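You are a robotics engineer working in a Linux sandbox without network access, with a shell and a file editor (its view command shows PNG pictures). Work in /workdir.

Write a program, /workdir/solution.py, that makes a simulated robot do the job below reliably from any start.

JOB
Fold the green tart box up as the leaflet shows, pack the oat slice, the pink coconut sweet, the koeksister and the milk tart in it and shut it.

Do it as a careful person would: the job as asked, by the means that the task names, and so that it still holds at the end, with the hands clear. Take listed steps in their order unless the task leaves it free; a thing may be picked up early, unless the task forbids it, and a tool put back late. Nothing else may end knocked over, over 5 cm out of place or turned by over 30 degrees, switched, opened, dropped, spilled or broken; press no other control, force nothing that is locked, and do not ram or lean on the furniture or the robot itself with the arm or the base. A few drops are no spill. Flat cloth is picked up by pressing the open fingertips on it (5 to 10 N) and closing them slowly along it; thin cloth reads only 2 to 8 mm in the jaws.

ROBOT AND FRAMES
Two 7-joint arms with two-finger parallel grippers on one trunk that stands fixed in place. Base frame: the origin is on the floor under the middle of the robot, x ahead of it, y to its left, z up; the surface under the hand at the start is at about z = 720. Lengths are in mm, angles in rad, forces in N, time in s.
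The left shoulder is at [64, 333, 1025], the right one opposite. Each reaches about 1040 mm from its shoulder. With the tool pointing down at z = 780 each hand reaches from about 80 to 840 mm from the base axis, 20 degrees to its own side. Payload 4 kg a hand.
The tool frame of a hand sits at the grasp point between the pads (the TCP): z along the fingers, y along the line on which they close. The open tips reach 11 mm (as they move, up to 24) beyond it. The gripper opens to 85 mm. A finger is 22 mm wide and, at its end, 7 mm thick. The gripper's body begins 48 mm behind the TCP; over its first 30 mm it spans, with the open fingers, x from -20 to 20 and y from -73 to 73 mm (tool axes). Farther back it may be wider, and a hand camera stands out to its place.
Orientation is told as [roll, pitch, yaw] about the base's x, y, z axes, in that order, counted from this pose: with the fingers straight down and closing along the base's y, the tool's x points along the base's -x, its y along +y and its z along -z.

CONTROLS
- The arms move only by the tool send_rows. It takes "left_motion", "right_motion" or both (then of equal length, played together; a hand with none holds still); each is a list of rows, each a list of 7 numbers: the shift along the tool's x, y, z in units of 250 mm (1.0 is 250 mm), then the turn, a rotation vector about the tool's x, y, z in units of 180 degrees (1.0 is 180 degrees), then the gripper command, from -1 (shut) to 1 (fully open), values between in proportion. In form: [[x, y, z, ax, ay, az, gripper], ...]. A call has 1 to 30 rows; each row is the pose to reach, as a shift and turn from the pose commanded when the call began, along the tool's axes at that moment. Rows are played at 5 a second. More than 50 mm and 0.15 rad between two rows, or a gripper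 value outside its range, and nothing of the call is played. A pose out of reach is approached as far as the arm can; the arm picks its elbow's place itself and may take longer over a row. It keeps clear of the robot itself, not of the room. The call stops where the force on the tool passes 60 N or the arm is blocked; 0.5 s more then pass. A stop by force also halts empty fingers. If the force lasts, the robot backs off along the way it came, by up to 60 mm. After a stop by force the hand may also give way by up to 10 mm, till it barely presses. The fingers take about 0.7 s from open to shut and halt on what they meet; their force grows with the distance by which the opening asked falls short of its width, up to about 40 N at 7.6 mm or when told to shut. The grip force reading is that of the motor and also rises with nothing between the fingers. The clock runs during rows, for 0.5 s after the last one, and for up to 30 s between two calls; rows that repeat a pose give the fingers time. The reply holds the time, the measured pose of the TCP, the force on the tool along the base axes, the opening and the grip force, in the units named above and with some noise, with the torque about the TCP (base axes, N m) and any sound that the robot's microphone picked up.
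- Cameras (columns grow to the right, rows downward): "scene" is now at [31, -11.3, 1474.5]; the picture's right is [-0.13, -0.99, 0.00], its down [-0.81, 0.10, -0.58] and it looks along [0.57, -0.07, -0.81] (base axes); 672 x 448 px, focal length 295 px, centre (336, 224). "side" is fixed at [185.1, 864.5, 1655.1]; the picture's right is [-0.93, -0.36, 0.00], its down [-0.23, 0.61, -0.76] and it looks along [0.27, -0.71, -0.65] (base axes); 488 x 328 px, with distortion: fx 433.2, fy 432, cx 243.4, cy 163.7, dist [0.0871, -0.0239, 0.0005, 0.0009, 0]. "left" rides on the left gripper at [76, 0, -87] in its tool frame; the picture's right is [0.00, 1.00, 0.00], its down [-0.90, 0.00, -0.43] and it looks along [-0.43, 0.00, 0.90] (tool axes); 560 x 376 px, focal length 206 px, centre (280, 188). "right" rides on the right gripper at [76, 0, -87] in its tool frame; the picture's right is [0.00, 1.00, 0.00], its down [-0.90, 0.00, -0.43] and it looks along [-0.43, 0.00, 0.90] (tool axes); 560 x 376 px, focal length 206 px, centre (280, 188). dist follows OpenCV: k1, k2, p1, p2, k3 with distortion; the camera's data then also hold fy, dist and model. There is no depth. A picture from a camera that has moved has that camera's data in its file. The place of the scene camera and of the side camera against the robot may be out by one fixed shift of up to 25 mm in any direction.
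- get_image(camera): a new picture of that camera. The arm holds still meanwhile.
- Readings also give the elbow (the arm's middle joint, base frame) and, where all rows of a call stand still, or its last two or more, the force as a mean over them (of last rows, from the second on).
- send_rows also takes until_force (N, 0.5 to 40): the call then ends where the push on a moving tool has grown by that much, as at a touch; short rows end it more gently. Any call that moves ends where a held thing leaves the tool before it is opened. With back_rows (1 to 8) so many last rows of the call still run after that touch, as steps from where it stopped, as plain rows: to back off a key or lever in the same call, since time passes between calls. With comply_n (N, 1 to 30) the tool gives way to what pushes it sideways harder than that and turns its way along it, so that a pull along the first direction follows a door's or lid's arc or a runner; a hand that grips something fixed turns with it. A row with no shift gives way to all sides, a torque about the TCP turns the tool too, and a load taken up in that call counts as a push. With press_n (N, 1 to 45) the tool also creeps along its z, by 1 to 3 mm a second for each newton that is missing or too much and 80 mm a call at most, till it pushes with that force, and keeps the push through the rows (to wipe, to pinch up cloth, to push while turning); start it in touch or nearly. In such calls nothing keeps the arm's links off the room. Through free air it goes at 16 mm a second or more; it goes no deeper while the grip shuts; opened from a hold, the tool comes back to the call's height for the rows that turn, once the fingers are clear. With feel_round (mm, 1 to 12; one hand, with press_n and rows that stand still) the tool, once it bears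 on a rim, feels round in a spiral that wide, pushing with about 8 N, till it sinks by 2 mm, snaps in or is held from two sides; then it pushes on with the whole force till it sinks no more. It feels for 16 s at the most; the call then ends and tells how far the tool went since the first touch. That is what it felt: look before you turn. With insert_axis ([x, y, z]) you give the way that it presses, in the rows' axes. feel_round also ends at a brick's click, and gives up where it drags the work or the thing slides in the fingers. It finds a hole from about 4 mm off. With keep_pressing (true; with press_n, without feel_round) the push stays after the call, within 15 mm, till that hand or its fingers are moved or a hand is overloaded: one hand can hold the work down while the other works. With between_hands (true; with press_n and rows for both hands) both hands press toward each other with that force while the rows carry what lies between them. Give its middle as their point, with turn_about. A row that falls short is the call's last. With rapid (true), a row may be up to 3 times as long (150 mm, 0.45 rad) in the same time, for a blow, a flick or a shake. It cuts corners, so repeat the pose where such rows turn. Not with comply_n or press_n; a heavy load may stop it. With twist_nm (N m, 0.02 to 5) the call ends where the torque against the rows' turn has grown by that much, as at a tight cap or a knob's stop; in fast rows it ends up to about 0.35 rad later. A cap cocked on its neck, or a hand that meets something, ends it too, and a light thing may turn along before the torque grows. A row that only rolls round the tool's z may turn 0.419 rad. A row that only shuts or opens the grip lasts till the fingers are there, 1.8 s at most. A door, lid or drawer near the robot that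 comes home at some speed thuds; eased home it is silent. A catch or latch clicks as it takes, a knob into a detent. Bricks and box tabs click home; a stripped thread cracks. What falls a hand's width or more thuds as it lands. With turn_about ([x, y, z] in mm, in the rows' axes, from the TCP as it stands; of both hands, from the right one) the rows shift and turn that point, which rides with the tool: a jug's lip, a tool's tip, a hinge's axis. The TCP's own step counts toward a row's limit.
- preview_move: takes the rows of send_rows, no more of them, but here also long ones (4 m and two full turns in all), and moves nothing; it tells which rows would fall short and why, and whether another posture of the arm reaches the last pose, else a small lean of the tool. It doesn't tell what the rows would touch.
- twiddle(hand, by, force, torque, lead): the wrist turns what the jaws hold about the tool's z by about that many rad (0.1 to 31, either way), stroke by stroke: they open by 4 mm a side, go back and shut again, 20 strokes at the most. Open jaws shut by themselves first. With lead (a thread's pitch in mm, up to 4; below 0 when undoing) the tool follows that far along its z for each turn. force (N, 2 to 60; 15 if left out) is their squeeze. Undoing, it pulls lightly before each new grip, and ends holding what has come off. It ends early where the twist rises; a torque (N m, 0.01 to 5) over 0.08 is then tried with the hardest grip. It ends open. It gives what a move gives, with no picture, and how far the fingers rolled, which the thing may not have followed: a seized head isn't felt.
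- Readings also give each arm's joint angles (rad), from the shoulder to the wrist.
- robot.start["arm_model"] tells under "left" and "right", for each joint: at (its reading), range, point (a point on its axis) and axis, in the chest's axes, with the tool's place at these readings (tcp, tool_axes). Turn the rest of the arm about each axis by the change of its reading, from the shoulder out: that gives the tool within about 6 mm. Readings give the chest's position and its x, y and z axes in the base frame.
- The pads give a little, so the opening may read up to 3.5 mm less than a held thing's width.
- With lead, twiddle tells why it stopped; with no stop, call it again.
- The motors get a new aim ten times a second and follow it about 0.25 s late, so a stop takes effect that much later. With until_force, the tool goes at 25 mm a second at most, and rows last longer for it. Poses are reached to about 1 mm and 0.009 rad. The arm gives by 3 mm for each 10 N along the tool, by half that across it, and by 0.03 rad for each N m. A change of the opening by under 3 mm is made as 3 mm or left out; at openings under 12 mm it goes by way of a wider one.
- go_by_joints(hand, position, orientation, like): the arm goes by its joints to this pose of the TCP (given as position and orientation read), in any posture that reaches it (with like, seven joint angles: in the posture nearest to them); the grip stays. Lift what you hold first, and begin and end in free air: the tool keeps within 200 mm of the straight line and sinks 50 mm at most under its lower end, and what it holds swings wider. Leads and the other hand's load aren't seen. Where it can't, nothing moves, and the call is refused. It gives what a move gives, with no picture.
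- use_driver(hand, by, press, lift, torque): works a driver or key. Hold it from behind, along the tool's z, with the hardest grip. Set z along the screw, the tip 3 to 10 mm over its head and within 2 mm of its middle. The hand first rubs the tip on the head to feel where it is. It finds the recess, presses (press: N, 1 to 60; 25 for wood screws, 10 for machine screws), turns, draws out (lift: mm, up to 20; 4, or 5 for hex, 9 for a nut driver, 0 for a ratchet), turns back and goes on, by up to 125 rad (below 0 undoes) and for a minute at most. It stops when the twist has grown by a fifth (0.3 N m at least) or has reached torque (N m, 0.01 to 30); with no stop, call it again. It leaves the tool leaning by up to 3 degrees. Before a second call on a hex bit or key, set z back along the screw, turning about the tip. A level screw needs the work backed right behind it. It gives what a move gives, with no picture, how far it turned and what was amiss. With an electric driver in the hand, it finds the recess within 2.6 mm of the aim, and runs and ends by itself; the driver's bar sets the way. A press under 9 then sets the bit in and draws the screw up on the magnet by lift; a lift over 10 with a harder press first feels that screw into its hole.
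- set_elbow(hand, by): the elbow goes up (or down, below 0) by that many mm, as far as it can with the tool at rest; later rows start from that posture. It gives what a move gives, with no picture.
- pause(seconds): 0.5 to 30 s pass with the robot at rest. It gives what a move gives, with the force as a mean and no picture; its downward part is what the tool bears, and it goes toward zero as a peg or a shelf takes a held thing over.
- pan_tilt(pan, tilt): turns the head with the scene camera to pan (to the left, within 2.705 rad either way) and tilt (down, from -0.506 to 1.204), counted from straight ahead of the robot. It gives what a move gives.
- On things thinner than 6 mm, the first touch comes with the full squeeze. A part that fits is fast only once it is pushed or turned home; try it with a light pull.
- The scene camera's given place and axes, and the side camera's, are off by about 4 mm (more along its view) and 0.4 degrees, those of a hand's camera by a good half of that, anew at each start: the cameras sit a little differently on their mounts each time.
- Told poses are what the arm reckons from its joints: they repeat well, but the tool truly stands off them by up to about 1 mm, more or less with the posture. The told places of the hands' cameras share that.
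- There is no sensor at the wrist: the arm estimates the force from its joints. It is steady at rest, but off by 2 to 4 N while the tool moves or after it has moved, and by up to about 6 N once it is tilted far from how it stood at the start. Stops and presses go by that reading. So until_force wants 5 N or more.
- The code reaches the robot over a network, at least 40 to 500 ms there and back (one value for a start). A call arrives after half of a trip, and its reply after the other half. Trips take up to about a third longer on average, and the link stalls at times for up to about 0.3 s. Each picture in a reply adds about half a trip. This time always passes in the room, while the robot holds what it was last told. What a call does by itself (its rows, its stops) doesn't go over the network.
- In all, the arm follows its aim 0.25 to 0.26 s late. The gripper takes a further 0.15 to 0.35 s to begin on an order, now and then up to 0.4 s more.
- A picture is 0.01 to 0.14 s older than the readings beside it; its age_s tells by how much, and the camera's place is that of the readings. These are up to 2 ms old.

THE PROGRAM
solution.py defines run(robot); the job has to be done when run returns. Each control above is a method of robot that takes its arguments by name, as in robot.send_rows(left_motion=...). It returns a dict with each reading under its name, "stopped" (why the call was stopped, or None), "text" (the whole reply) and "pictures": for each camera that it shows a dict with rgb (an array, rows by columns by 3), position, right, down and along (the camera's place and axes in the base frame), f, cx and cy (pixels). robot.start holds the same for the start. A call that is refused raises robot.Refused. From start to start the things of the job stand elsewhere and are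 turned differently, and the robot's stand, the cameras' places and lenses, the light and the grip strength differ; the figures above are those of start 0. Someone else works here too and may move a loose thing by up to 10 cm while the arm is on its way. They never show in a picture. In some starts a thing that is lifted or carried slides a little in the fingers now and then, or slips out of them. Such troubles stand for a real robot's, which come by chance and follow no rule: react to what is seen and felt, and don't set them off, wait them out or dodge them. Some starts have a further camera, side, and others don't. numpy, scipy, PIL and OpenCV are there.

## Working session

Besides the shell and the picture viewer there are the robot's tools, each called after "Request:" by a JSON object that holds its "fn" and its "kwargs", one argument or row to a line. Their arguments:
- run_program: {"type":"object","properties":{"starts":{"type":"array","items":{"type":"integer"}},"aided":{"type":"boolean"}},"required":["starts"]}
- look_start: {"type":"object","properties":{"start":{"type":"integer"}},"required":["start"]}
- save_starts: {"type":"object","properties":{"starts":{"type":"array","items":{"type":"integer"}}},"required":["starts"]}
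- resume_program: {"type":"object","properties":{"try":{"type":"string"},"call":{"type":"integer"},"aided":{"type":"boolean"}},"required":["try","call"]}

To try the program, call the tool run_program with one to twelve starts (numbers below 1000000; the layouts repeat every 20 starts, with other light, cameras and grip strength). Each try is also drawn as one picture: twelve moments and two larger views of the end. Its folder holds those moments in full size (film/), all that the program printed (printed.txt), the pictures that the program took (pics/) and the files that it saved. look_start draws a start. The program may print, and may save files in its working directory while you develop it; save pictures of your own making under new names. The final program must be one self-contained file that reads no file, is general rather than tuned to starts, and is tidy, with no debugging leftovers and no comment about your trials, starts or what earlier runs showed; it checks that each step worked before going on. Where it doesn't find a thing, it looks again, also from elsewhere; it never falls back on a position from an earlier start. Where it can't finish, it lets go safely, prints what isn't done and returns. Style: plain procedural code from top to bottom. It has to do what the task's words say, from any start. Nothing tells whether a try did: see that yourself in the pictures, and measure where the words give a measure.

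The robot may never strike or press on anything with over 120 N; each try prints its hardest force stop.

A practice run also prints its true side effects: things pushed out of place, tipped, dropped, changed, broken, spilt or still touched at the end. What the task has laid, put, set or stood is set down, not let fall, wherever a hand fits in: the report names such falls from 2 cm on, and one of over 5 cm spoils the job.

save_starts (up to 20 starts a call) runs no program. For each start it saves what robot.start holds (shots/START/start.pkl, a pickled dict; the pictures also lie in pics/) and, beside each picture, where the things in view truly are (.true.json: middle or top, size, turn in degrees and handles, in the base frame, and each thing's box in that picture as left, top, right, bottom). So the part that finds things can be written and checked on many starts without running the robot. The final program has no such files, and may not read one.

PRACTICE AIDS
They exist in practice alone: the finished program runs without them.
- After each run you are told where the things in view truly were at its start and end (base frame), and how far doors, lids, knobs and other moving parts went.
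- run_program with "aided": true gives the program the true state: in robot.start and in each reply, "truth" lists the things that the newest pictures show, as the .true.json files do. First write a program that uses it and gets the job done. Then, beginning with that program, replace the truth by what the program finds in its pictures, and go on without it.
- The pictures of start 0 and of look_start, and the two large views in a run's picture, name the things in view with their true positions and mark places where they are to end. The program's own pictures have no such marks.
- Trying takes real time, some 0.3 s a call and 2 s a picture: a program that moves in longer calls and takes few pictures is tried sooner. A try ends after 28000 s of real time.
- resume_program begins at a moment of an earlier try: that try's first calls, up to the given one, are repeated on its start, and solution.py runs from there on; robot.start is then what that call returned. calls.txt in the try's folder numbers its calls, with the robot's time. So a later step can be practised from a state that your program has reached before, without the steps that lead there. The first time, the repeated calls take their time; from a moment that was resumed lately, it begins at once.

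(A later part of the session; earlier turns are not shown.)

```bash
cd /workdir; cat src/vision.py src/sweets.py
```

```text
# ---------------------------------------------------------------- the box and how it is seen

def strip(v0, half0, v1, half1):
    return [(-half0, v0), (half0, v0), (half1, v1), (-half1, v1)]


def blank_panels():
    """For each panel: its parent, a point of its crease, the way it runs from there, and its flat outline."""
    panels = {'floor': (None, (0, 0), V, strip(-96.5, 91.5, 96.5, 91.5)),
              'front': ('floor', (0, -96.5), -V, strip(-96.5, 94, -147.5, 94)),
              'ridge': ('front', (0, -147.5), -V, strip(-147.5, 90.5, -154.5, 90.5)),
              'inner': ('ridge', (0, -154.5), -V, strip(-154.5, 89.5, -203, 86.5)),
              'back': ('floor', (0, 96.5), V, strip(96.5, 92, 148, 92)),
              'lid': ('back', (0, 148), V, strip(148, 87.5, 331, 87.5)),
              'flap': ('lid', (0, 331), V, strip(331, 83, 374, 71))}
    for su, side in SIDES.items():
        panels[side + ' side'] = ('floor', (su * 91.5, 0), su * U,
                                  vec((91.5, -93), (143, -93), (143, 93), (91.5, 93)) * (su, 1))
        panels[side + ' wing'] = ('lid', (su * 87, 0), su * U,
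                                  vec((87, 154.5), (96, 157), (107, 163), (119, 178), (130, 198), (130, 307),
                                      (87, 324)) * (su, 1))
        for sv, end in ENDS.items():
            panels[f'{side} {end} ear'] = (side + ' side', (0, sv * 93), sv * V,
                                           vec((95, 93), (141, 93), (141, 133), (131, 152), (95, 152)) * (su, sv))
    return panels


SIDES = {-1: 'near', 1: 'far'}
ENDS = {-1: 'front', 1: 'back'}
PANELS = blank_panels()


def panel_frames(model):
    """For each panel, the turn and the shift that take its points from the flat blank into the room."""
    frames = {None: (turn(UP, model['yaw']), vec(model['x'], model['y'], model['z'] + 1.5))}
    for name, (parent, crease, way, _) in PANELS.items():
        axes, origin = frames[parent]
        fold, crease = turn(np.cross(way, UP), model[name]), vec(*crease, 0)
        frames[name] = (axes @ fold, origin + axes @ (crease - fold @ crease))
    return frames


def mount_names(camera):
    return [f'{camera} camera {k}' for k in range(6)]


def lens(picture, model):
    """The camera's place and axes, corrected for its mounting error."""
    error = vec(*(model[name] for name in mount_names(picture['camera'])))
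    axes = vec(picture['right'], picture['down'], picture['along'])
    return picture['position'] + error[:3] @ axes, Rotation.from_rotvec(np.radians(error[3:])).as_matrix() @ axes


def project(picture, points, model=box):
    eye, axes = lens(picture, model)
    rays = (points - eye) @ axes.T
    return rays[..., :2] / np.maximum(rays[..., 2:], 1) * picture['f'] + (picture['cx'] - 0.5, picture['cy'] - 0.5)


def sample(image, pixels):
    """The image's values at a grid of pixels; 0 beyond its rim."""
    return cv2.remap(image, np.float32(pixels), None, cv2.INTER_LINEAR)


def prepare(picture, camera):
    """Add maps of how green each pixel is, and of what is card (1), wood (-1) or neither (0)."""
    rgb = cv2.GaussianBlur(np.float32(picture['rgb']), (0, 0), 0.7)
    red, green, blue = cv2.split(rgb)
    hue = (green - red) / (green + red + 20)
    card = (hue > 0.06) & (green > blue)
    wood = (hue < 0.0) & (red - blue > 0.12 * red + 4)
    return dict(picture, camera=camera, tone=np.log(rgb + 12), green=green - red, card=np.float32(card) - wood)


def look(robot, camera):
    return prepare(note(robot.get_image(camera=camera))['pictures'][camera], camera)


def faces(picture, model):
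    """Each panel's face toward the camera, on the flat blank and in the picture, and all of them as a mask."""
    frames, eye = panel_frames(model), lens(picture, model)[0]
    mask = np.zeros(picture['card'].shape, np.uint8)
    found = []
    for name, (*_, outline) in PANELS.items():
        axes, origin = frames[name]
        flat = np.c_[outline, np.full(len(outline), 1.5 * np.sign((eye - origin) @ axes[:, 2]))]
        pixels = project(picture, flat @ axes.T + origin, model)
        cv2.fillPoly(mask, [np.int32(np.clip(pixels, -4000, 4000) * 8)], 1, shift=3)
        found.append((name, flat, pixels))
    return found, mask


def overlap(picture, model):
    """How well the model's shape covers card and spares wood, in pixels."""
    return float(np.sum(picture['card'] * faces(picture, model)[1]))


def edge_marks(picture, model, radius):
    """Points on the model's silhouette, each with its outward normal and the nearest card edge in the picture."""
    found, mask = faces(picture, model)
    frames = panel_frames(model)
    names, points, pixels, normals = [], [], [], []
    for name, flat, corners in found:
        winding = np.sign(cv2.contourArea(np.float32(corners), True))
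        for k in range(len(flat)):
            run = corners[k] - corners[k - 1]
            length = np.linalg.norm(run)
            shares = np.linspace(0, 1, int(min(length, 400) / 4) + 2)[1:-1, None]
            names += [name] * len(shares)
            points.append(flat[k - 1] + shares * (flat[k] - flat[k - 1]))
            pixels.append(project(picture, points[-1] @ frames[name][0].T + frames[name][1], model))
            normals.append(np.tile(winding * vec(run[1], -run[0]) / max(length, 1e-6), (len(shares), 1)))
    points, pixels, normals = np.vstack(points), np.vstack(pixels), np.vstack(normals)
    offsets = np.arange(-radius - 2.5, radius + 2.6, 0.5)
    lines = pixels[:, None] + offsets[:, None] * normals[:, None]
    green, card = sample(picture['green'], lines), sample(picture['card'], lines)
    drop = (green[:, 3:-7] - green[:, 7:-3]) * (card[:, :-10] > 0.5) * (card[:, 10:] < -0.5)
    weights = np.maximum(drop - 0.7 * drop.max(1, keepdims=True), 0)
    weights *= np.abs(offsets[5:-5] - offsets[5:-5][drop.argmax(1), None]) <= 1.5
    outer = sample(1 - mask, (pixels + 2.5 * normals)[:, None])[:, 0] > 0
    keep = outer & (drop.max(1) > 4)
    offset = weights[keep] @ offsets[5:-5] / weights[keep].sum(1)
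    return np.array(names)[keep], points[keep], normals[keep], pixels[keep] + offset[:, None] * normals[keep]


def fit(pictures, spreads, radii=(10, 4, 2.5)):
    """Adjust the named values of the box to the card's edges; gives the number of edge points that agree."""
    names = list(spreads)
    spread, before = vec(*spreads.values()), vec(*(box[name] for name in names))

    def misses(values):
        model = box.copy()
        model.update(zip(names, values))
        frames = panel_frames(model)
        parts = []
        for picture, (panels, points, normals, edges) in zip(pictures, marks):
            placed = np.empty_like(points)
            for name in set(panels):
                placed[panels == name] = points[panels == name] @ frames[name][0].T + frames[name][1]
            parts.append(np.sum((project(picture, placed, model) - edges) * normals, 1))
        return np.r_[radius / 3 * np.arctan(np.concatenate(parts) / (radius / 3)), (values - before) / spread]

    for radius in radii:
        marks = [edge_marks(picture, box, radius) for picture in pictures]
        result = least_squares(misses, vec(*(box[name] for name in names)), x_scale=spread, max_nfev=12)
        box.update(zip(names, result.x))
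    return int(np.sum(np.abs(result.fun[:-len(names)]) < 0.7))


def plan_grid(x0, x1, y0, y1, z, pitch):
    """Points of a level plane: x runs down the rows, y along the columns."""
    x, y = np.meshgrid(np.arange(x0, x1, pitch), np.arange(y0, y1, pitch), indexing='ij')
    return np.dstack([x, y, np.full(x.shape, float(z))])


def match_blank(picture):
    """The place and turn at which the flat blank best fits the picture, and the share of it that is seen there."""
    pitch, half = 4, 100
    grid = plan_grid(350 - pitch * half, 850 + pitch * half, -450 - pitch * half, 450 + pitch * half, box['z'], pitch)
    card = sample(picture['card'], project(picture, grid))
    best = (0.0, 0.0, 0.0, 0.0)
    for yaw in range(-180, 180, 4):
        shape = np.zeros((2 * half + 1,) * 2, np.float32)
        for *_, outline in PANELS.values():
            cv2.fillPoly(shape, [np.int32((outline @ turn(UP, yaw)[:2, :2].T / pitch + half)[:, ::-1] * 8)], 1, shift=3)
        scores = cv2.matchTemplate(card, shape, cv2.TM_CCORR) / shape.sum()
        row, column = np.unravel_index(scores.argmax(), scores.shape)
        best = max(best, (scores.max(), *grid[row + half, column + half, :2], yaw))
    return best


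# ---------------------------------------------------------------- the sweets and how they are seen

# size; squareness of the outline; heights at which the outline shows, toward the eye and away from it;
# jaw opening that just holds it; its place in the box and the turn of the hand there
Sweet = namedtuple('Sweet', 'name length width squareness heights grip spot yaw')
SWEETS = (Sweet('oat slice', 60.5, 42, 12, (3, 17), 40.5, (28, -39), 90),
          Sweet('pink coconut sweet', 51, 35, 12, (1, 19), 32.5, (-33, 51), 90),
          Sweet('koeksister', 92, 27, 3, (13, 13), 26.3, (-34, -24), 90),
          Sweet('milk tart', 58, 58, 2, (20, 20), 53.6, (21, 37), 180))
BOARD = 10      # thickness of the cake board

Sighting = namedtuple('Sighting', 'score place yaw')


def sweet_scores(picture, sweet, places, yaw, margin):
    """For each place: the share of the sweet's outline that shows as an edge with the right colour inside."""
    angles = np.radians(np.arange(5, 360, 10))
    unit = np.c_[np.cos(angles), np.sin(angles), 0 * angles]
    unit /= np.linalg.norm(unit, sweet.squareness, 1, True)
    half = vec(sweet.length, sweet.width, 1) / 2
    normals = np.sign(unit) * np.abs(unit) ** (sweet.squareness - 1) / half @ turn(UP, yaw).T
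    normals /= np.linalg.norm(normals, 2, 1, True)
    rim = places[:, None] + unit * half @ turn(UP, yaw).T
    facing = np.sum((picture['position'] - rim) * normals, 2) > 0
    rim[..., 2] += np.where(facing, *sweet.heights)
    inside, outside = (sample(picture['tone'], project(picture, rim + k * margin * normals)) for k in (-1, 1))
    contrast = np.tanh(np.linalg.norm(inside - outside, 2, 2) / 0.6) * (outside[..., 0] > 0)
    core = (places + sweet.heights[1] * UP)[:, None] + 0.6 * unit[::3] * half @ turn(UP, yaw).T
    red, green, blue = cv2.split(sample(picture['tone'], project(picture, core)))
    coloured = (red > green - 0.03) & (blue > green - 0.02 if 'pink' in sweet.name else blue < green - 0.05)
    return np.mean(contrast * (inside[..., 0] > 0), 1) * np.mean(coloured, 1)


def match_sweet(picture, sweet, centre, radius, yaws=range(0, 180, 12)):
    """The best fit of the sweet standing within the radius of a point, found from coarse to fine."""
    best = Sighting(0.0, centre, 90.0)
    for pitch, margin, spin in ((4, 4, 6), (1.5, 2.5, 2), (0.5, 1.5, 0)):
        steps = np.arange(-radius, radius + 0.1, pitch)
        places = best.place + vec(*((x, y, 0) for x in steps for y in steps))
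        best = best._replace(score=0.0)
        for yaw in yaws if sweet.length > sweet.width else [90]:
            scores = sweet_scores(picture, sweet, places, yaw, margin)
            if scores.max() > best.score:
                best = Sighting(scores.max(), places[scores.argmax()], yaw)
        radius, yaws = 1.5 * pitch, best.yaw + spin * np.linspace(-1.5, 1.5, 7)
    return best
```

```bash
cd /workdir; cat src/stages.py src/lid.py src/dev.py body.py
```

```text
# ---------------------------------------------------------------- getting about, holding and looking

PARKS = {'left': ((0, 270, 300), 270), 'right': ((0, -200, 180), 90)}       # out of the way, facing the box


def above(pose, height):
    """The pose, raised if need be till the finger ends are that high over the table."""
    return shifted(pose, UP * max(0, box['z'] + height - (pose.place + 24 * pose.axes[:, 2])[2]))


def travel(robot, hand, pose, height=110):
    """Rise, cross over and come down to the pose; a wide turn is made with the fingers straight down."""
    start, end = above(aim[hand], height), above(pose, height)
    yaws = yaw_of(start.axes), yaw_of(end.axes)
    turns = [between(start, end, share)._replace(axes=tool(np.interp(share, (0, 1), yaws)))
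             for share in (1 / 3, 2 / 3) if abs(yaws[1] - yaws[0]) > 80]
    go(robot, hand, [start, *turns, end])
    if end.place[2] > pose.place[2]:
        go(robot, hand, [pose], 20)


def park(robot, hand):
    point, yaw = PARKS[hand]
    travel(robot, hand, at(point, tool(yaw), 85))
    note(robot.set_elbow(hand=hand, by=200))


def pad_at(point, axes, gap, side):
    """The pose that puts the end of one pad on the point: the pad that stands toward the given side."""
    return at(point, axes, gap, y=gap / 2 * np.sign(axes[:, 1] @ side))


def bear_down(robot, hand, touch, depth):
    """Aim that far below a touching pose, so that the arm's own give makes the push. Gives the push."""
    inward = SHOULDER[hand] - touch.place[:2]
    go(robot, hand, [touch, shifted(touch, depth * vec(*0.38 * inward / np.linalg.norm(inward), -1))], 4)
    return now[hand + '_contact_force'][2]


def ease_off(robot, hand):
    pose = measured(hand)
    go(robot, hand, [pose, shifted(pose, 12 * UP)], 5)


def inspect(robot, creases={}):
    """Measure the box's place, and each of the given creases within its range of angles."""
    pictures = [look(robot, camera) for camera in ('scene', *HANDS)]
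    for name, angles in creases.items():
        box[name] = max(angles, key=lambda angle: sum(overlap(picture, box | {name: angle}) for picture in pictures))
    fit(pictures, dict(x=4, y=4, yaw=1.5) | dict.fromkeys(creases, 10))


def hold_floor(robot, hand, u, v, axes, depth):
    touch = at((u, v, 4), axes, 0)
    travel(robot, hand, shifted(touch, 11 * UP))
    if bear_down(robot, hand, touch, depth) < 12:
        raise Trouble('the floor of the box is not under the fingers')
    inspect(robot)


def survey(robot):
    """Find the flat blank, and set the cameras right on it."""
    move(robot, left=[at((500, 330, 220), tool(30), 85)], right=[at((560, -330, 220), tool(30), 85)])
    for hand in HANDS:
        note(robot.set_elbow(hand=hand, by=200))
    for pan, tilt in ((0, 0.95), (0.5, 0.95), (-0.5, 0.95), (0, 0.7)):
        note(robot.pan_tilt(pan=pan, tilt=tilt))
        scene = look(robot, 'scene')
        share, x, y, yaw = match_blank(scene)
        if share > 0.7:
            break
    else:
        raise Trouble('the flat box is not to be seen')
    box.update(x=x, y=y, yaw=yaw)
    pictures = []
    for hand, views in (('left', ((0, 200, 30), (100, 120, 120), (220, 200, 210))),
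                        ('right', ((-100, 200, 30), (60, 120, 120), (-20, 200, 210)))):
        for v, height, yaw in views:
            travel(robot, hand, at((0, v, height), tool(yaw), 85))
            pictures.append(look(robot, hand))
        park(robot, hand)
    place = dict(x=30, y=30, yaw=5)
    fit(pictures, place, (30, 16, 8))
    mounts = {name: spread for hand in HANDS for name, spread in zip(mount_names(hand), [0.8] * 3 + [0.08] * 3)}
    if fit(pictures, place | mounts, (8, 4, 2.5)) < 400:
        raise Trouble('the outline of the flat box is unclear')
    fit([scene], dict(zip(mount_names('scene'), [12] * 3 + [0.15] * 3)), (14, 6, 2.5))


# ---------------------------------------------------------------- leaflet steps 2 and 3: sides and ears

def bend_side(robot, hand, holder, su, v):
    """Lift a flat side by its edge, get the pad behind it and press it well over, against its spring."""
    out = su * U

    def pad(r, height, gap=85, lean=3.5):
        return pad_at(vec(0, v, height) + (92 + r) * out, tool(90, lean, out), gap, out)

    def arc(angles):
        return [pad(40 * cos(a) + 1.5 * sin(a), 1.5 + 40 * sin(a) - 1.5 * cos(a), 30, 3.5 if su > 0 else 15)
                for a in angles]

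    rest = aim[holder]
    braced = shifted(rest, turn(UP, box['yaw']) @ out * 5)
    travel(robot, hand, pad(58, 10))
    move(robot, 2.5, **{hand: [pad(58, -3.5), pad(51, -3.5), pad(38, -3)], holder: [rest, rest, braced]})
    go(robot, hand, [pad(51 * cos(a) - 13, 51 * sin(a) - a / 10) for a in (5, 15, 25, 35, 42)], 2)
    move(robot, 6, **{hand: [pad(38, 32), pad(56, 23), pad(56, 5)], holder: [rest]})
    go(robot, hand, [pad(47, 5), pad(42, 13), pad(31.6, 24.5), pad(21.4, 32.6)], 3)
    go(robot, hand, arc(np.linspace(85, 149, 12)), 5)
    wait(robot, 12)
    go(robot, hand, arc(np.linspace(149, 90, 5)) + [pad(30, 44, 30), pad(30, 76, 30)], 10)


def fold_side(robot, su):
    name = SIDES[su] + ' side'
    if su > 0:
        hand, holder, v = 'right', 'left', -50
        hold_floor(robot, holder, -40, -35, tool(0, 15, vec(-0.5, 1, 0)), 20)
    else:
        hand, holder, v = 'left', 'right', 0
        hold_floor(robot, holder, 45, -10, tool(180, 15, vec(0.5, -1, 0)), 23)
    for _ in range(3):
        bend_side(robot, hand, holder, su, v)
        park(robot, hand)
        inspect(robot, {name: range(0, 100, 7)})
        if box[name] > 74:
            break
    else:
        raise Trouble(f'the {name} does not stand up')
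    ease_off(robot, holder)
    park(robot, holder)


def bend_ear(robot, hand, su, sv):
    """Pinch an ear and swing it well in. Tells whether the jaws had it."""
    def pinch(angle, gap=0, out=0, height=24):
        point = vec(su * (92 + out - 42 * sin(angle)), sv * (93 + 42 * cos(angle)), height)
        return at(point, tool(180 + su * sv * (angle - 90)), gap)

    travel(robot, hand, pinch(0, 50, 6))
    go(robot, hand, [pinch(0, 30, 3), pinch(0, 10), pinch(0), pinch(0)], 2)
    if now[hand + '_gripper_width'] < 1.5:
        go(robot, hand, [pinch(0, 50)] * 4)
        return False
    go(robot, hand, [pinch(angle) for angle in np.linspace(0, 150, 21)[1:]], 10)
    wait(robot, 4)
    go(robot, hand, [pinch(angle) for angle in np.linspace(150, 85, 10)] + [pinch(85, 10)] + [pinch(85, 20)] * 3
       + [pinch(85, 20, height=45), pinch(85, 20, height=85)], 15)
    return True


def fold_ears(robot, sv):
    hand, holder = HANDS[::sv]
    if sv > 0:
        hold_floor(robot, holder, 0, -55, tool(90, 20, -V), 18)
    else:
        hold_floor(robot, holder, 0, 35, tool(270, 25, V), 20)
    ears = {su: f'{side} {ENDS[sv]} ear' for su, side in SIDES.items()}
    for _ in range(3):
        for su, name in ears.items():
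            if box[name] < 45:
                bend_ear(robot, hand, su, sv)
        park(robot, hand)
        inspect(robot, dict.fromkeys(ears.values(), (0, 85)))
        if min(box[name] for name in ears.values()) > 65:
            break
    else:
        raise Trouble(f'the {ENDS[sv]} ears are not folded in')
    if sv > 0:
        ease_off(robot, holder)
        park(robot, holder)


# ---------------------------------------------------------------- leaflet steps 4 and 5: the front wall

def front_pad(v, height, lean=3.5, gap=85):
    return pad_at((0, v, height), tool(0, lean, -V), gap, -V)


def lift_inner_wall(robot):
    """Lift the inner wall by its edge, so that it stays clear of the table."""
    def edge(angle, push, lean=3.5, up=0):
        return front_pad(-150.5 - 52.5 * cos(angle) + push, 52.5 * sin(angle) + up, lean)

    travel(robot, 'right', edge(0, -6, up=10))
    go(robot, 'right', [edge(0, -6, up=-3.5), edge(0, 0, up=-3.5), edge(0, 11, up=-3)], 2.5)
    go(robot, 'right', [edge(angle, 11, lean, -angle / 10)
                        for angle, lean in ((5, 3.5), (15, 5), (25, 10), (35, 15), (45, 20), (58, 20))], 2)
    go(robot, 'right', [edge(58, 0, 20, -6), front_pad(-207, 30, 25)], 6)


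def hold_back_ears(robot):
    """Press both back ears onto the floor: that holds the box down and pulls its sides upright."""
    def fingers(v, height):
        return at((0, v, height), tool(270, 8, V), 85)

    box.update({'near side': 91, 'far side': 91})
    travel(robot, 'left', fingers(97, 66))
    go(robot, 'left', [fingers(97, 47), fingers(76, 43)], 3)
    if bear_down(robot, 'left', fingers(76, 43), 19) < 10:
        raise Trouble('the back ears are not under the fingers')


def raise_front(robot):
    """Get the pad under the inner wall, stand the front wall up and tip the inner wall over."""
    def behind(front, inner, lean, gap=85, s=28):
        return front_pad(-96.5 - 54 * cos(front) - s * cos(front + inner) - 1.5 * sin(front + inner),
                         1.5 + 54 * sin(front) + s * sin(front + inner) - 1.5 * cos(front + inner), lean, gap)

    go(robot, 'right', [front_pad(-205, 14, 30), front_pad(-190, 4.5, 33)], 6)
    go(robot, 'right', [front_pad(-178, 12, 35), behind(0, 50, 35), behind(15, 50, 35), behind(30, 50, 35)], 3)
    go(robot, 'right', [behind(45, 50, 35, 60), behind(60, 50, 30, 40), behind(75, 50, 25, 40),
                        behind(92, 50, 20, 40)], 4)
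    wait(robot, 6)
    go(robot, 'right', [behind(70, 35, 25, 40), front_pad(-150, 70, 25, 40), front_pad(-175, 115, 25, 40)], 12)


def tip_inner_wall(robot):
    """Press on the inner wall's free edge, so that it buckles inward at its own crease."""
    def fingers(distance, bearing, lean):
        return at((0, -96.5 - distance * cos(bearing), 1.5 + distance * sin(bearing)), tool(90, lean, -V), 0)

    chain = np.cumsum([box[name] for name in ('front', 'ridge', 'inner')])
    out, up = vec(51, 7, 48.5) @ cos(chain), vec(51, 7, 48.5) @ sin(chain)
    distance, bearing = np.hypot(out, up), np.degrees(np.arctan2(up, out))
    travel(robot, 'right', fingers(distance + 14, bearing, 20))
    go(robot, 'right', [fingers(distance, bearing, 20), fingers(distance - 12, bearing + 5, 17),
                        fingers(76, 86, 8), fingers(58, 99, 0)], 2.5)
    wait(robot, 6)
    st('tipped')
    go(robot, 'right', [fingers(90, 84, 8), fingers(120, 80, 8)], 8)


def roll_front(robot):
    """Back the front wall with one finger and roll the inner wall down against it with the other."""
    def jaws(outer, inner, aside=0):
        span, middle = vec(*inner) - outer, (vec(*inner) + outer) / 2
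        axes = turn(V, -aside) @ tool(0, np.degrees(np.arctan2(span[1], span[0])), -V)
        return at((-35, *middle), axes, np.linalg.norm(span))

    travel(robot, 'right', jaws((-185, 85), (-144, 119)))
    go(robot, 'right', [jaws((-170, 44), (-129, 78))], 15)
    go(robot, 'right', [jaws((-145, 38), (-104, 72)), jaws((-120, 38), (-80, 69))], 6)
    go(robot, 'right', [jaws((-98.5, 38), (-68, 61)), jaws((-98.5, 32), (-64, 46), 6)], 2.5)
    go(robot, 'right', [jaws((-98.5, 23), (-66, 30), 12), jaws((-98.5, 18), (-75, 20), 12)]
       + [jaws((-98.5, 16), (-84, 16), 12)] * 5 + [jaws((-98.5, 16), (-89.5, 16), 12)] * 5, 1.5)
    st('rolled')


def press(robot, hand, force):
    """Push along the fingers with this force."""
    note(robot.send_rows(**{hand + '_motion': [row_for(aim[hand], aim[hand])] * 12}, press_n=force))
    aim[hand] = measured(hand)
    st(f'pressed {force}')


def release_front(robot):
    set_gap(robot, 'right', 30)
    go(robot, 'right', [shifted(aim['right'], -70 * aim['right'].axes[:, 2])], 15)


def lock_front(robot):
    """Press the ridge of the rolled wall till its tabs click into the floor. Tells whether they did."""
    ease_off(robot, 'left')
    travel(robot, 'left', at((45, -92, 59), tool(270, 15, V), 0), 90)
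    heard.clear()
    for force in (33, 43):
        press(robot, 'left', force)
        if 'click' in heard:
            break
    release_front(robot)
    ease_off(robot, 'left')
    park(robot, 'right')
    return 'click' in heard


def fold_front(robot):
    for _ in range(3):
        lift_inner_wall(robot)
        ease_off(robot, 'left')
        hold_back_ears(robot)
        raise_front(robot)
        park(robot, 'right')
        box.update(ridge=6, inner=18)
        inspect(robot, {'front': range(0, 90, 8), 'inner': range(0, 80, 10)})
        if box['front'] > 35:
            break
    tip_inner_wall(robot)
    roll_front(robot)
    print('click', lock_front(robot))
    box.update(front=90, ridge=90, inner=90)
    park(robot, 'left')
    inspect(robot, {'front': (50, 90)})
    st('locked')
    hold_back_ears(robot)
    travel(robot, 'right', at((0, -93, 56), tool(90, 10, -V), 0))
    press(robot, 'right', 30)
    ease_off(robot, 'left')
    ease_off(robot, 'right')
    park(robot, 'left')
    park(robot, 'right')
    inspect(robot, {'near side': (90,), 'far side': (90,)})
    st('seated')


# ---------------------------------------------------------------- leaflet steps 6 and 7: back wall, wings and flap

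def lid_point(back, lid, s, off=0, u=0):
    """The point s along the lid and off its inner face, for these angles of the back wall and the lid."""
    slope = back + lid
    return vec(u, 96.5 + 51.5 * cos(back) + s * cos(slope) - off * sin(slope),
               1.5 + 51.5 * sin(back) + s * sin(slope) + off * cos(slope))


def along_lid(slope):
    """Tool axes that point down a panel which rises at this slope toward the box's back."""
    return tool(180, 90 - slope, V)


def behind_lid(back, lid, s, slope, gap=0, off=0):
    """The pose that lays the back of the fingers against the lid's outer face."""
    return at(lid_point(back, lid, s, -1.5 - off), along_lid(slope), gap, y=gap / 2 + 7)


def look_at_lid(robot, *creases):
    park(robot, 'left')
    inspect(robot, {'back': range(0, 70, 8), 'lid': range(0, 50, 6)} | dict.fromkeys(creases, range(-20, 110, 12)))
    return box['back'], box['lid']


def grip_front(robot):
    pose = at((0, -93, 22), tool(0, 35, -U), 36)
    travel(robot, 'right', pose, 100)
    go(robot, 'right', [pose._replace(gap=gap) for gap in (20, 10, 6, 6, 6, 6, 6)])
    if not 6.5 < now['right_gripper_width'] < 14:
        raise Trouble('the front wall is not between the fingers')


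def raise_back(robot):
    """Lift the lid by the flap's edge, get a finger under it, pinch the flap and stand the back wall up by it."""
    def edge(lid, push, lean=3.5, deeper=0, up=0, gap=85):
        axes = tool(180, lean, V)
        return pad_at(lid_point(0, lid, 226 - push, -1.5) + up * UP + deeper * axes[:, 2], axes, gap, V)

    def pinch(back, lid, gap=0, s=200):
        return at(lid_point(back, lid, s), along_lid(back + lid), gap)

    travel(robot, 'left', edge(0, -7, up=10))
    go(robot, 'left', [edge(0, -7, up=-3.5), edge(0, 0, up=-3.5), edge(0, 9, up=-3)], 2.5)
    go(robot, 'left', [edge(lid, 9, up=-3) for lid in (2, 6, 12, 18, 24, 30, 36, 40)], 5)
    go(robot, 'left', [edge(40, -10, up=-3), edge(25, -25, 20), edge(3, -25, 40)], 10)
    go(robot, 'left', [edge(3, -5, 45), edge(3, 14, 45), edge(15, 0, 48, 22)], 5)
    go(robot, 'left', [edge(25, 0, 50, 24, gap=50), edge(38, 0, 52, 26, gap=20), pinch(0, 38, 10)]
       + [pinch(0, 38)] * 4, 8)
    st('pinched')
    go(robot, 'left', [pinch(back, 38 - 0.3 * back, s=200 + min(back / 10, 6)) for back in np.linspace(0, 92, 12)], 12)
    wait(robot, 10)
    st('up')
    go(robot, 'left', [pinch(back, 12, s=204) for back in np.linspace(90, 40, 5)] + [pinch(40, 12, 60, 204)] * 5
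       + [pinch(40, 12, 60, 260)], 20)


def bend_wing(robot, su):
    """Pinch a wing at its outer end and roll it nearly flat onto the lid, so that it springs back to square."""
    back, lid = box['back'], box['lid']
    along = vec(0, cos(back + lid), sin(back + lid))
    first, last = (20, 20) if su < 0 else (0, 35)

    def pinch(angle, tilt, gap=0, clear=0):
        out = su * cos(angle) * U + sin(angle) * np.cross(U, along)
        pivot = turn(np.cross(along, out), tilt)
        point = lid_point(back, lid, 156, u=su * 87) + (WING_R - 2.5) * out + pivot @ (2.5 * out - (7 - clear) * along)
        return at(point, pivot @ tool(180 - su * angle, 90 - back - lid, V), gap)

    go(robot, 'left', [pinch(0, first, 70, 100)])
    go(robot, 'left', [pinch(0, first, gap) for gap in (70, 50, 30, 10, 0, 0, 0)], 15)
    st('held')
    if now['left_gripper_width'] < 1.5:
        go(robot, 'left', [pinch(0, first, 70)] * 4 + [pinch(0, first, 70, 100)], 15)
        return
    go(robot, 'left', [pinch(angle, first) for angle in np.linspace(10, 90, 9)]
       + [pinch(angle, last) for angle in np.linspace(90, 150, 9)], 10)
    for a in (154, 158, WING_TOP): go(robot, 'left', [pinch(a, last)] * 2); st(f'{a}')
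    wait(robot, 8)
    go(robot, 'left', [pinch(angle, last) for angle in np.linspace(150, 100, 7)] + [pinch(100, last, 20)] * 4
       + [pinch(100, last, 20, 90)], 15)


def bend_flap(robot):
    back, lid = box['back'], box['lid']

    def pinch(angle, gap=0, r=18):
        give = max(angle - 65, 0) / 47
        slope = back + lid + angle - 8 * give
        point = lid_point(back - 6 * give, lid - 2 * give, 183) + r * vec(0, cos(slope), sin(slope))
        return at(point, along_lid(slope), gap)

    go(robot, 'left', [pinch(0, 70, 100)])
    go(robot, 'left', [pinch(0, gap) for gap in (70, 50, 30, 10, 0, 0, 0)], 15)
    st('held')
    go(robot, 'left', [pinch(angle) for angle in np.linspace(0, 112, 14)[1:]], 12)
    wait(robot, 8)
    st('over')
    go(robot, 'left', [pinch(angle) for angle in np.linspace(112, 65, 8)[1:]] + [pinch(65, 40)] * 5
       + [pinch(65, 40, 70)], 12)
    go(robot, 'left', [at((0, 0, 0), tool(180), 40)._replace(place=aim['left'].place + 60 * V + 30 * UP)])


def stand_lid(robot):
    """Push the back wall upright from behind for a while, so that the lid then stands steeply by itself."""
    back, lid = box['back'], box['lid']
    slope = back + lid - 28
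    go(robot, 'left', [behind_lid(back, lid, 290, 70, off=10), behind_lid(back, lid, 240, slope + 10, off=30),
                       behind_lid(back, lid, 190, slope, off=22), behind_lid(back, lid, 75, slope, off=12)], 25)
    go(robot, 'left', [behind_lid(*(vec(back, lid, 75, slope) * (1 - k) + vec(93, 20, 83, 60) * k))
                       for k in np.linspace(0, 1, 10)], 6)
    go(robot, 'left', [behind_lid(93, 32, 86, 62)], 3)
    wait(robot, 10)
    st('stood')
    go(robot, 'left', [behind_lid(93 - 55 * k, 32 - 18 * k, 86, 62 - 42 * k) for k in np.linspace(0, 1, 6)]
       + [behind_lid(38, 14, 86, 20, off=15), behind_lid(38, 14, 240, 30, off=30)], 15)


def fold_lid(robot):
    grip_front(robot)
    inspect(robot)
    raise_back(robot)
    look_at_lid(robot)
    mark('back')
    for su, side in SIDES.items():
        bend_wing(robot, su)
        look_at_lid(robot, side + ' wing', 'flap')
    bend_flap(robot)
    look_at_lid(robot, 'flap')
    stand_lid(robot)
    release_front(robot)
    park(robot, 'right')
    look_at_lid(robot, 'flap', 'near wing', 'far wing')


# ---------------------------------------------------------------- dev only
import pickle
np.set_printoptions(suppress=True, precision=1, linewidth=200)
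KEYS = []
_note = note
CALLS = [0]
def note(reply):
    CALLS[0] += 1
    if CALLS[0] > 1500: raise SystemExit('watchdog')
    ex = [l for l in reply['text'].split('\n') if not l.startswith(('t:', 'left_', 'right_', 'chest', 'head', 'left joints', 'right joints')) and 'as much as was asked' not in l and 'so far' not in l and not l.endswith('can: row 1')]
    if 'pictures' in reply and reply['pictures']: ex = []
    if ex: print(f"  ! #{CALLS[0]}", ' / '.join(ex).replace('; the commanded pose is now the measured one', '').replace('out of reach, approached as far as the arm can', 'OOR')[:160])
    if reply.get('right_elbow', (0, 0))[1] < -385: print('  ELBOW', CALLS[0], reply['right_elbow'])
    return _note(reply)
def truth(name):
    for o in now.get('truth', []):
        if o['name'] == name: return o
ABBR = {'near side': 'ls', 'far side': 'rs', 'near front ear': 'lfe', 'near back ear': 'lbe', 'far front ear': 'rfe', 'far back ear': 'rbe', 'front': 'fw', 'ridge': 'wt', 'inner': 'iw', 'back': 'bw', 'lid': 'l', 'near wing': 'llw', 'far wing': 'rlw', 'flap': 'lf'}
def tangles():
    return {''.join(w[0] for w in o['name'].split()[3:]): o['now'] for o in now.get('truth', []) if 'now' in o and 'tart box' in o['name']}
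def ang(keys=None):
    return ' '.join(f'{k}={v:.0f}' for k, v in sorted(tangles().items()) if (k in keys if keys else abs(v) > 1.5))
QUIET = [False]
def st(tag='', hands=HANDS):
    if QUIET[0]: return
    s = tag
    for h in hands:
        m = measured(h); t = turn(UP, -box['yaw']) @ (m.place + m.axes[:, 2]*reach(m.gap) - vec(box['x'], box['y'], box['z']))
        if t[2] > 170 and abs(m.gap - 85) < 1: continue
        s += f" | {h[0]} " + ','.join(f'{x:.0f}' for x in t) + ' F' + ','.join(f'{x:.0f}' for x in now[h+'_contact_force']) + (f" w{now[h+'_gripper_width']}" if now[h+'_gripper_width'] > 0.5 else '')
    print(f"#{CALLS[0]}", s, ang(KEYS))
def look(robot, camera):
    rep = note(robot.get_image(camera=camera)); pic = rep['pictures'][camera]
    pickle.dump(dict(pic, truth=rep.get('truth'), box=dict(box)), open(f'p{CALLS[0]:03d}_{camera}.pkl', 'wb'))
    return prepare(pic, camera)
def snap(robot, cam, name):
    pic = look(robot, cam); cv2.imwrite(name + '.png', pic['rgb'][:, :, ::-1]); return pic
def report(names=()):
    o = truth('green tart box'); t = tangles()
    print(f"#{CALLS[0]} seen {box['x']:.1f},{box['y']:.1f},{box['yaw']:.1f}", f"({o['centre'][0]:.0f},{o['centre'][1]:.0f},{o['yaw']:.0f})" if o else '', *(f"{ABBR[n]} {box[n]:.0f}({t.get(ABBR[n], float('nan')):.0f})" for n in names))
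_inspect = inspect
def inspect(robot, creases={}):
    r = _inspect(robot, creases)
    if creases or not QUIET[0]: report(creases)
    return r
def mark(name):
    pickle.dump(dict(calls=CALLS[0], aim={h: tuple(aim[h]) for h in HANDS}, box=dict(box), heard=list(heard), now={k: v for k, v in now.items() if k not in ('pictures', 'truth')}), open(f'mark_{name}.pkl', 'wb'))
    print(f'== {name} #{CALLS[0]} t{now["t"]:.0f}')
def restore(robot, state):
    now.update(state['now']); now.update(robot.start); CALLS[0] = state['calls']; box.update(state['box']); heard[:] = state['heard']
    for h in HANDS: aim[h] = Pose(np.array(state['aim'][h][0]), np.array(state['aim'][h][1]), state['aim'][h][2])
def init(robot):
    now.update(robot.start)
    for hand in HANDS:
        aim[hand] = Pose(None, None, min(85.0, now[hand + '_gripper_width']))
        aim[hand] = measured(hand)
def run(robot):
    try:
        if 'STATE' in globals(): restore(robot, STATE)
        else: init(robot)
        body(robot)
    except Trouble as e:
        QUIET[0] = False; print('TROUBLE', e); st('at trouble'); snap(robot, 'scene', 'trouble')
WING_R, WING_TOP = 39, 162
def body(robot):
    KEYS[:] = 'fw wt iw ls rs'.split()
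    fold_front(robot); mark('front')
    KEYS[:] = 'bw l llw rlw lf'.split()
    fold_lid(robot); mark('lid')
```

```bash
cd /workdir; cat old/more.py; cat old/body_seat.py; ls runs | tail -15
```

```text
def grip_front(robot, u=0, lean=35):
    travel(robot, 'right', P((u, -93, 22), tool(0, lean, (-1, 0, 0)), 36), height=100)
    go(robot, 'right', [(None, None, 20), (None, None, 10)] + [(None, None, 6)]*5)
def lid_point(bw, l, s, n=0, u=0):
    a = bw + l
    return vec(u, 96.5 + 51.5*cosd(bw) + s*cosd(a) - n*sind(a), 1.5 + 51.5*sind(bw) + s*sind(a) + n*cosd(a))
def raise_lid(robot):
    h = 'left'; L = 226
    def E(bw, l, push, lean, up=0, dz=0, g=85):
        R = tool(180, lean, (0, 1, 0))
        return P(lid_point(bw, l, L - push, -1.5) + UP*dz + R[:, 2]*up, R, g, oy=-g/2)
    travel(robot, h, E(0, 0, -7, 3.5, dz=10))
    go(robot, h, [E(0, 0, -7, 3.5, dz=-3.5), E(0, 0, 0, 3.5, dz=-3.5), E(0, 0, 9, 3.5, dz=-3)], step=2.5)
    go(robot, h, [E(0, a, 9, 3.5, dz=-3) for a in (2, 6, 12, 18)], step=5)
    go(robot, h, [E(0, a, 9, 3.5, dz=-3) for a in (24, 30, 36, 40)], step=5); st('40')
    go(robot, h, [E(0, 40, -10, 3.5, dz=-3), E(0, 25, -25, 20), E(0, 3, -25, 40)], step=10)
    go(robot, h, [E(0, 3, -5, 45), E(0, 3, 14, 45), E(0, 15, 0, 48, 22)], step=5)
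    go(robot, h, [E(0, 25, 0, 50, 24, g=50), E(0, 38, 0, 52, 26, g=20)], step=8)
    def F(bw, l, g=0, s=200, lf=0):
        return P(lid_point(bw, l, s), tool(180, 90 - bw - l, (0, 1, 0)), g)
    go(robot, h, [F(0, 38, 10)] + [F(0, 38)]*4); st('pinched')
    go(robot, h, [F(b, 38 - b*28/92, s=200 + min(b/10, 6)) for b in np.linspace(0, 92, 12)], step=12); snap(robot, 'scene', 'b2')
    LAST.update(robot.pause(seconds=10)); st('up')
    go(robot, h, [F(b, 12, s=204) for b in np.linspace(90, 40, 5)] + [F(40, 12, 60, s=204)]*5 + [F(40, 12, 60, s=260)], step=20); snap(robot, 'scene', 'b3'); st('free')
def fold_wing(robot, su, bw, l, top=150, wait=8, gamma=50, g0=0, r=36):
    h = 'left'; a0 = bw + l
    along = vec(0, cosd(a0), sind(a0)); normal = vec(0, -sind(a0), cosd(a0))
    def W(t, g=0, tilt=0, back=0):
        d = vec(su*cosd(t), 0, 0) + normal*sind(t)
        turn = Rot.from_rotvec(np.cross(along, d)*np.radians(tilt)).as_matrix()
        R = turn @ tool(180 - su*t, 90 - a0, (0, 1, 0))
        return P(lid_point(bw, l, 156, u=su*87) + d*(r - 2.5) + turn @ (d*2.5 - along*(7 - back)), R, g)
    go(robot, h, [W(0, 70, g0, back=100)]); go(robot, h, [W(0, 70, g0)], step=15)
    go(robot, h, [W(0, g, g0) for g in (50, 30, 10, 0, 0, 0)]); st('held')
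    assert LAST['left_gripper_width'] > 1
    go(robot, h, [W(t, tilt=g0) for t in np.linspace(0, 90, 10)[1:]] + [W(90, tilt=k) for k in np.linspace(g0, gamma, 5)[1:]], step=10); st('pivoted')
    go(robot, h, [W(t, tilt=gamma) for t in np.linspace(90, 140, 7)[1:]], step=10); st('140')
    for t in range(148, top + 1, 4): go(robot, h, [W(t, tilt=gamma)]); st(f'{t}')
    LAST.update(robot.pause(seconds=wait))
    go(robot, h, [W(t, tilt=gamma) for t in np.linspace(top - 6, 98, 7)], step=15)
    go(robot, h, [W(98, 20, gamma)]*4 + [W(98, 20, gamma, 90)], step=15); LAST.update(robot.get_image(camera='left')); st('free')
def true_angle(k):
    for o in LAST['truth']:
        if 'now' in o and ''.join(w[0] for w in o['name'].split()[3:]) == k: return o['now']
def fold_flap(robot, bw, l, top=115):
    h = 'left'
    def F(bw, l, f, g=0, r=18):
        a = bw + l + f
        return P(lid_point(bw, l, 183) + r*vec(0, cosd(a), sind(a)), tool(180, 90 - a, (0, 1, 0)), g)
    go(robot, h, [F(bw, l, 0, 70, 100)]); go(robot, h, [F(bw, l, 0, 70)], step=15)
    go(robot, h, [F(bw, l, 0, g) for g in (50, 30, 10, 0, 0, 0)]); st('held')
    go(robot, h, [F(bw - 6*k, l - 2*k, top*k) for k in np.linspace(0, 1, 14)[1:]], step=12); snap(robot, 'scene', 'f1')
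    LAST.update(robot.pause(seconds=8)); st('over')
    go(robot, h, [F(bw - 6 + 6*k, l - 2 + 2*k, top + (65 - top)*k) for k in np.linspace(0, 1, 8)[1:]] + [F(bw, l, 65, 40)]*5 + [F(bw, l, 65, 40, 70)], step=12)
    go(robot, h, [(CMD[h][0] + vec(0, 60, 30), BOX['R'] @ tool(180))]); snap(robot, 'scene', 'f2'); st('free')
def shut_lid(robot, bw, l):
    def N(v, z, lean): return P((0, v, z), tool(90, lean, (0, -1, 0)), 0, ox=-11)
    def S(bw, l, s, d, g=0, off=0): return P(lid_point(bw, l, s, -1.5 - off), tool(180, 90 - d, (0, 1, 0)), g, oy=g/2 + 7)
    p, R, g = CMD['right']
    print(LAST['right_elbow'])
    go(robot, 'right', [(p, R, 30)]*4 + [(p - R[:, 2]*80, R, 30)], step=20)
    glide(robot, 'right', P((0, -130, 110), tool(0), 0)); glide(robot, 'right', P((0, -130, 110), tool(90), 0)); glide(robot, 'right', N(-140, 100, 30))
    go(robot, 'right', [N(-110, 35, 30)], step=20)
    go(robot, 'right', [N(-98.5, 35, 30)], step=4)
    d0 = bw + l - 35
    go(robot, 'left', [S(bw, l, 170, d0, off=50), S(bw, l, 40, d0, off=14)], step=25); st('behind')
    go(robot, 'left', [S(bw + (90 - bw)*k, l, 40, d0 + (55 - d0)*k) for k in np.linspace(0, 1, 8)], step=4); snap(robot, 'scene', 'c1'); st('upright')
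    go(robot, 'left', [S(93, 25, 44, 58), S(93, 35, 47, 60)], step=3); st('35')
    go(robot, 'left', [S(93, 45, 50, 62), S(93, 58, 52, 66)], step=2); snap(robot, 'scene', 'c2'); st('58')
    if np.linalg.norm(LAST['left_position'] - CMD['left'][0]) > 6: raise Halt
    go(robot, 'left', [S(93, 58, 52, 66, g) for g in (10, 20, 30, 40, 50, 60)] + [S(92, 66, 52, 62, 60), S(91, 72, 52, 60, 60)], step=2); st('72')
    go(robot, 'left', [S(91, 72, 52, 60, g) for g in (56, 52, 52, 52)], step=2); snap(robot, 'right', 'c3'); st('backed')
    go(robot, 'right', [N(-125, 45, 30), N(-135, 95, 20), N(-105, 94, 15)], step=8); snap(robot, 'scene', 'c4'); st('at flap')
    go(robot, 'right', [N(-90, 90, 12), N(-76, 84, 10)], step=2); snap(robot, 'right', 'c5'); st('tucked')
    move(robot, right=[N(-79, 59, 10)], left=[S(91, 81, 52, 60, 50)], step=2); st('entered')
    go(robot, 'right', [N(-100, 62, 10), N(-105, 105, 10), N(-55, 105, 0)], step=6); snap(robot, 'scene', 'c6'); st('caught')
    go(robot, 'right', [N(-55, 75, 0), N(-58, 56, 0)], step=3); st('down')
    go(robot, 'right', [N(-58, 50, 0)], step=2); LAST.update(robot.pause(seconds=8)); st('pressed')
    move(robot, right=[N(-58, 58, 0), N(-90, 130, 10)], left=[S(91, 81, 52, 60, 65), S(91, 30, 90, 70, 65, 50)], step=10); LAST.update(robot.pause(seconds=10)); snap(robot, 'scene', 'c7'); st('end')
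def stand_lid(robot, bw, l):
    def S(bw, l, s, d, g=0, off=0): return P(lid_point(bw, l, s, -1.5 - off), tool(180, 90 - d, (0, 1, 0)), g, oy=g/2 + 7)
    d0 = bw + l - 28
    go(robot, 'left', [S(bw, l, 290, 70, off=10), S(bw, l, 240, d0 + 10, off=30), S(bw, l, 190, d0, off=22), S(bw, l, 75, d0, off=12)], step=25); snap(robot, 'scene', 't0'); st('behind')
    go(robot, 'left', [S(bw + (93 - bw)*k, l + (20 - l)*k, 75 + 8*k, d0 + (60 - d0)*k) for k in np.linspace(0, 1, 10)], step=6); snap(robot, 'scene', 't1'); st('upright')
    go(robot, 'left', [S(93, 32, 86, 62)], step=3); LAST.update(robot.pause(seconds=10)); st('32')
    go(robot, 'left', [S(93 - 55*k, 32 - 18*k, 86, 62 - 42*k) for k in np.linspace(0, 1, 6)] + [S(38, 14, 86, 20, off=15), S(38, 14, 240, 30, off=30)], step=15); snap(robot, 'scene', 't2'); st('stands')
def run(robot):
    init(robot); truth_box()
    BOX['R'] = Rot.from_euler('z', -0.6, degrees=True).as_matrix(); BOX['o'] = vec(602.7, -28.3, 720)
    KEYS[:] = 'fw wt iw ls rs lfe rfe'.split()
    st('begin')
    def S(su, out, z):
        g, lean = (40, 20) if su < 0 else (65, 12)
        R = tool(90, lean, (su, 0, 0))
        return P((su*(93.5 + out), -82, z - g*sind(lean)), R, g, oy=np.sign(R[:, 1] @ vec(su, 0, 0))*g/2)
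    move(robot, left=[P((0, 30, 120), tool(135, 10, (-1,1,0)), 40), P((-110, 0, 120), tool(90, 20, (-1,0,0)), 40)], right=[P((0, -120, 120), tool(45), 65), S(1, 6, 120)])
    move(robot, left=[S(-1, 6, 95)], right=[S(1, 6, 95)])
    move(robot, left=[S(-1, 6, 59)], right=[S(1, 6, 59)], step=6); robot.get_image(camera='scene'); st('down')
    for out in (1, -1, -2.5):
        move(robot, left=[S(-1, out, 59)]*3, right=[S(1, out, 59)]*3, step=2); st(f'in {out}')
    for z in (54, 50, 46, 42):
        move(robot, left=[S(-1, -2.5, z)]*3, right=[S(1, -2.5, z)]*3, step=2); st(f'z {z}')
    snap(robot, 'left', 's1'); snap(robot, 'right', 's2')
    move(robot, left=[S(-1, -2.5, 57), S(-1, 6, 60), S(-1, 6, 120)], right=[S(1, -2.5, 57), S(1, 6, 60), S(1, 6, 120)], step=6)
    snap(robot, 'left', 's3'); st('off')
049_start5
049_start6
049_start9
050_start6
051_start0
051_start13
051_start18
051_start6
052_start1
052_start6
053_start1
054_start1
055_start1
056_start1
057_start6
```

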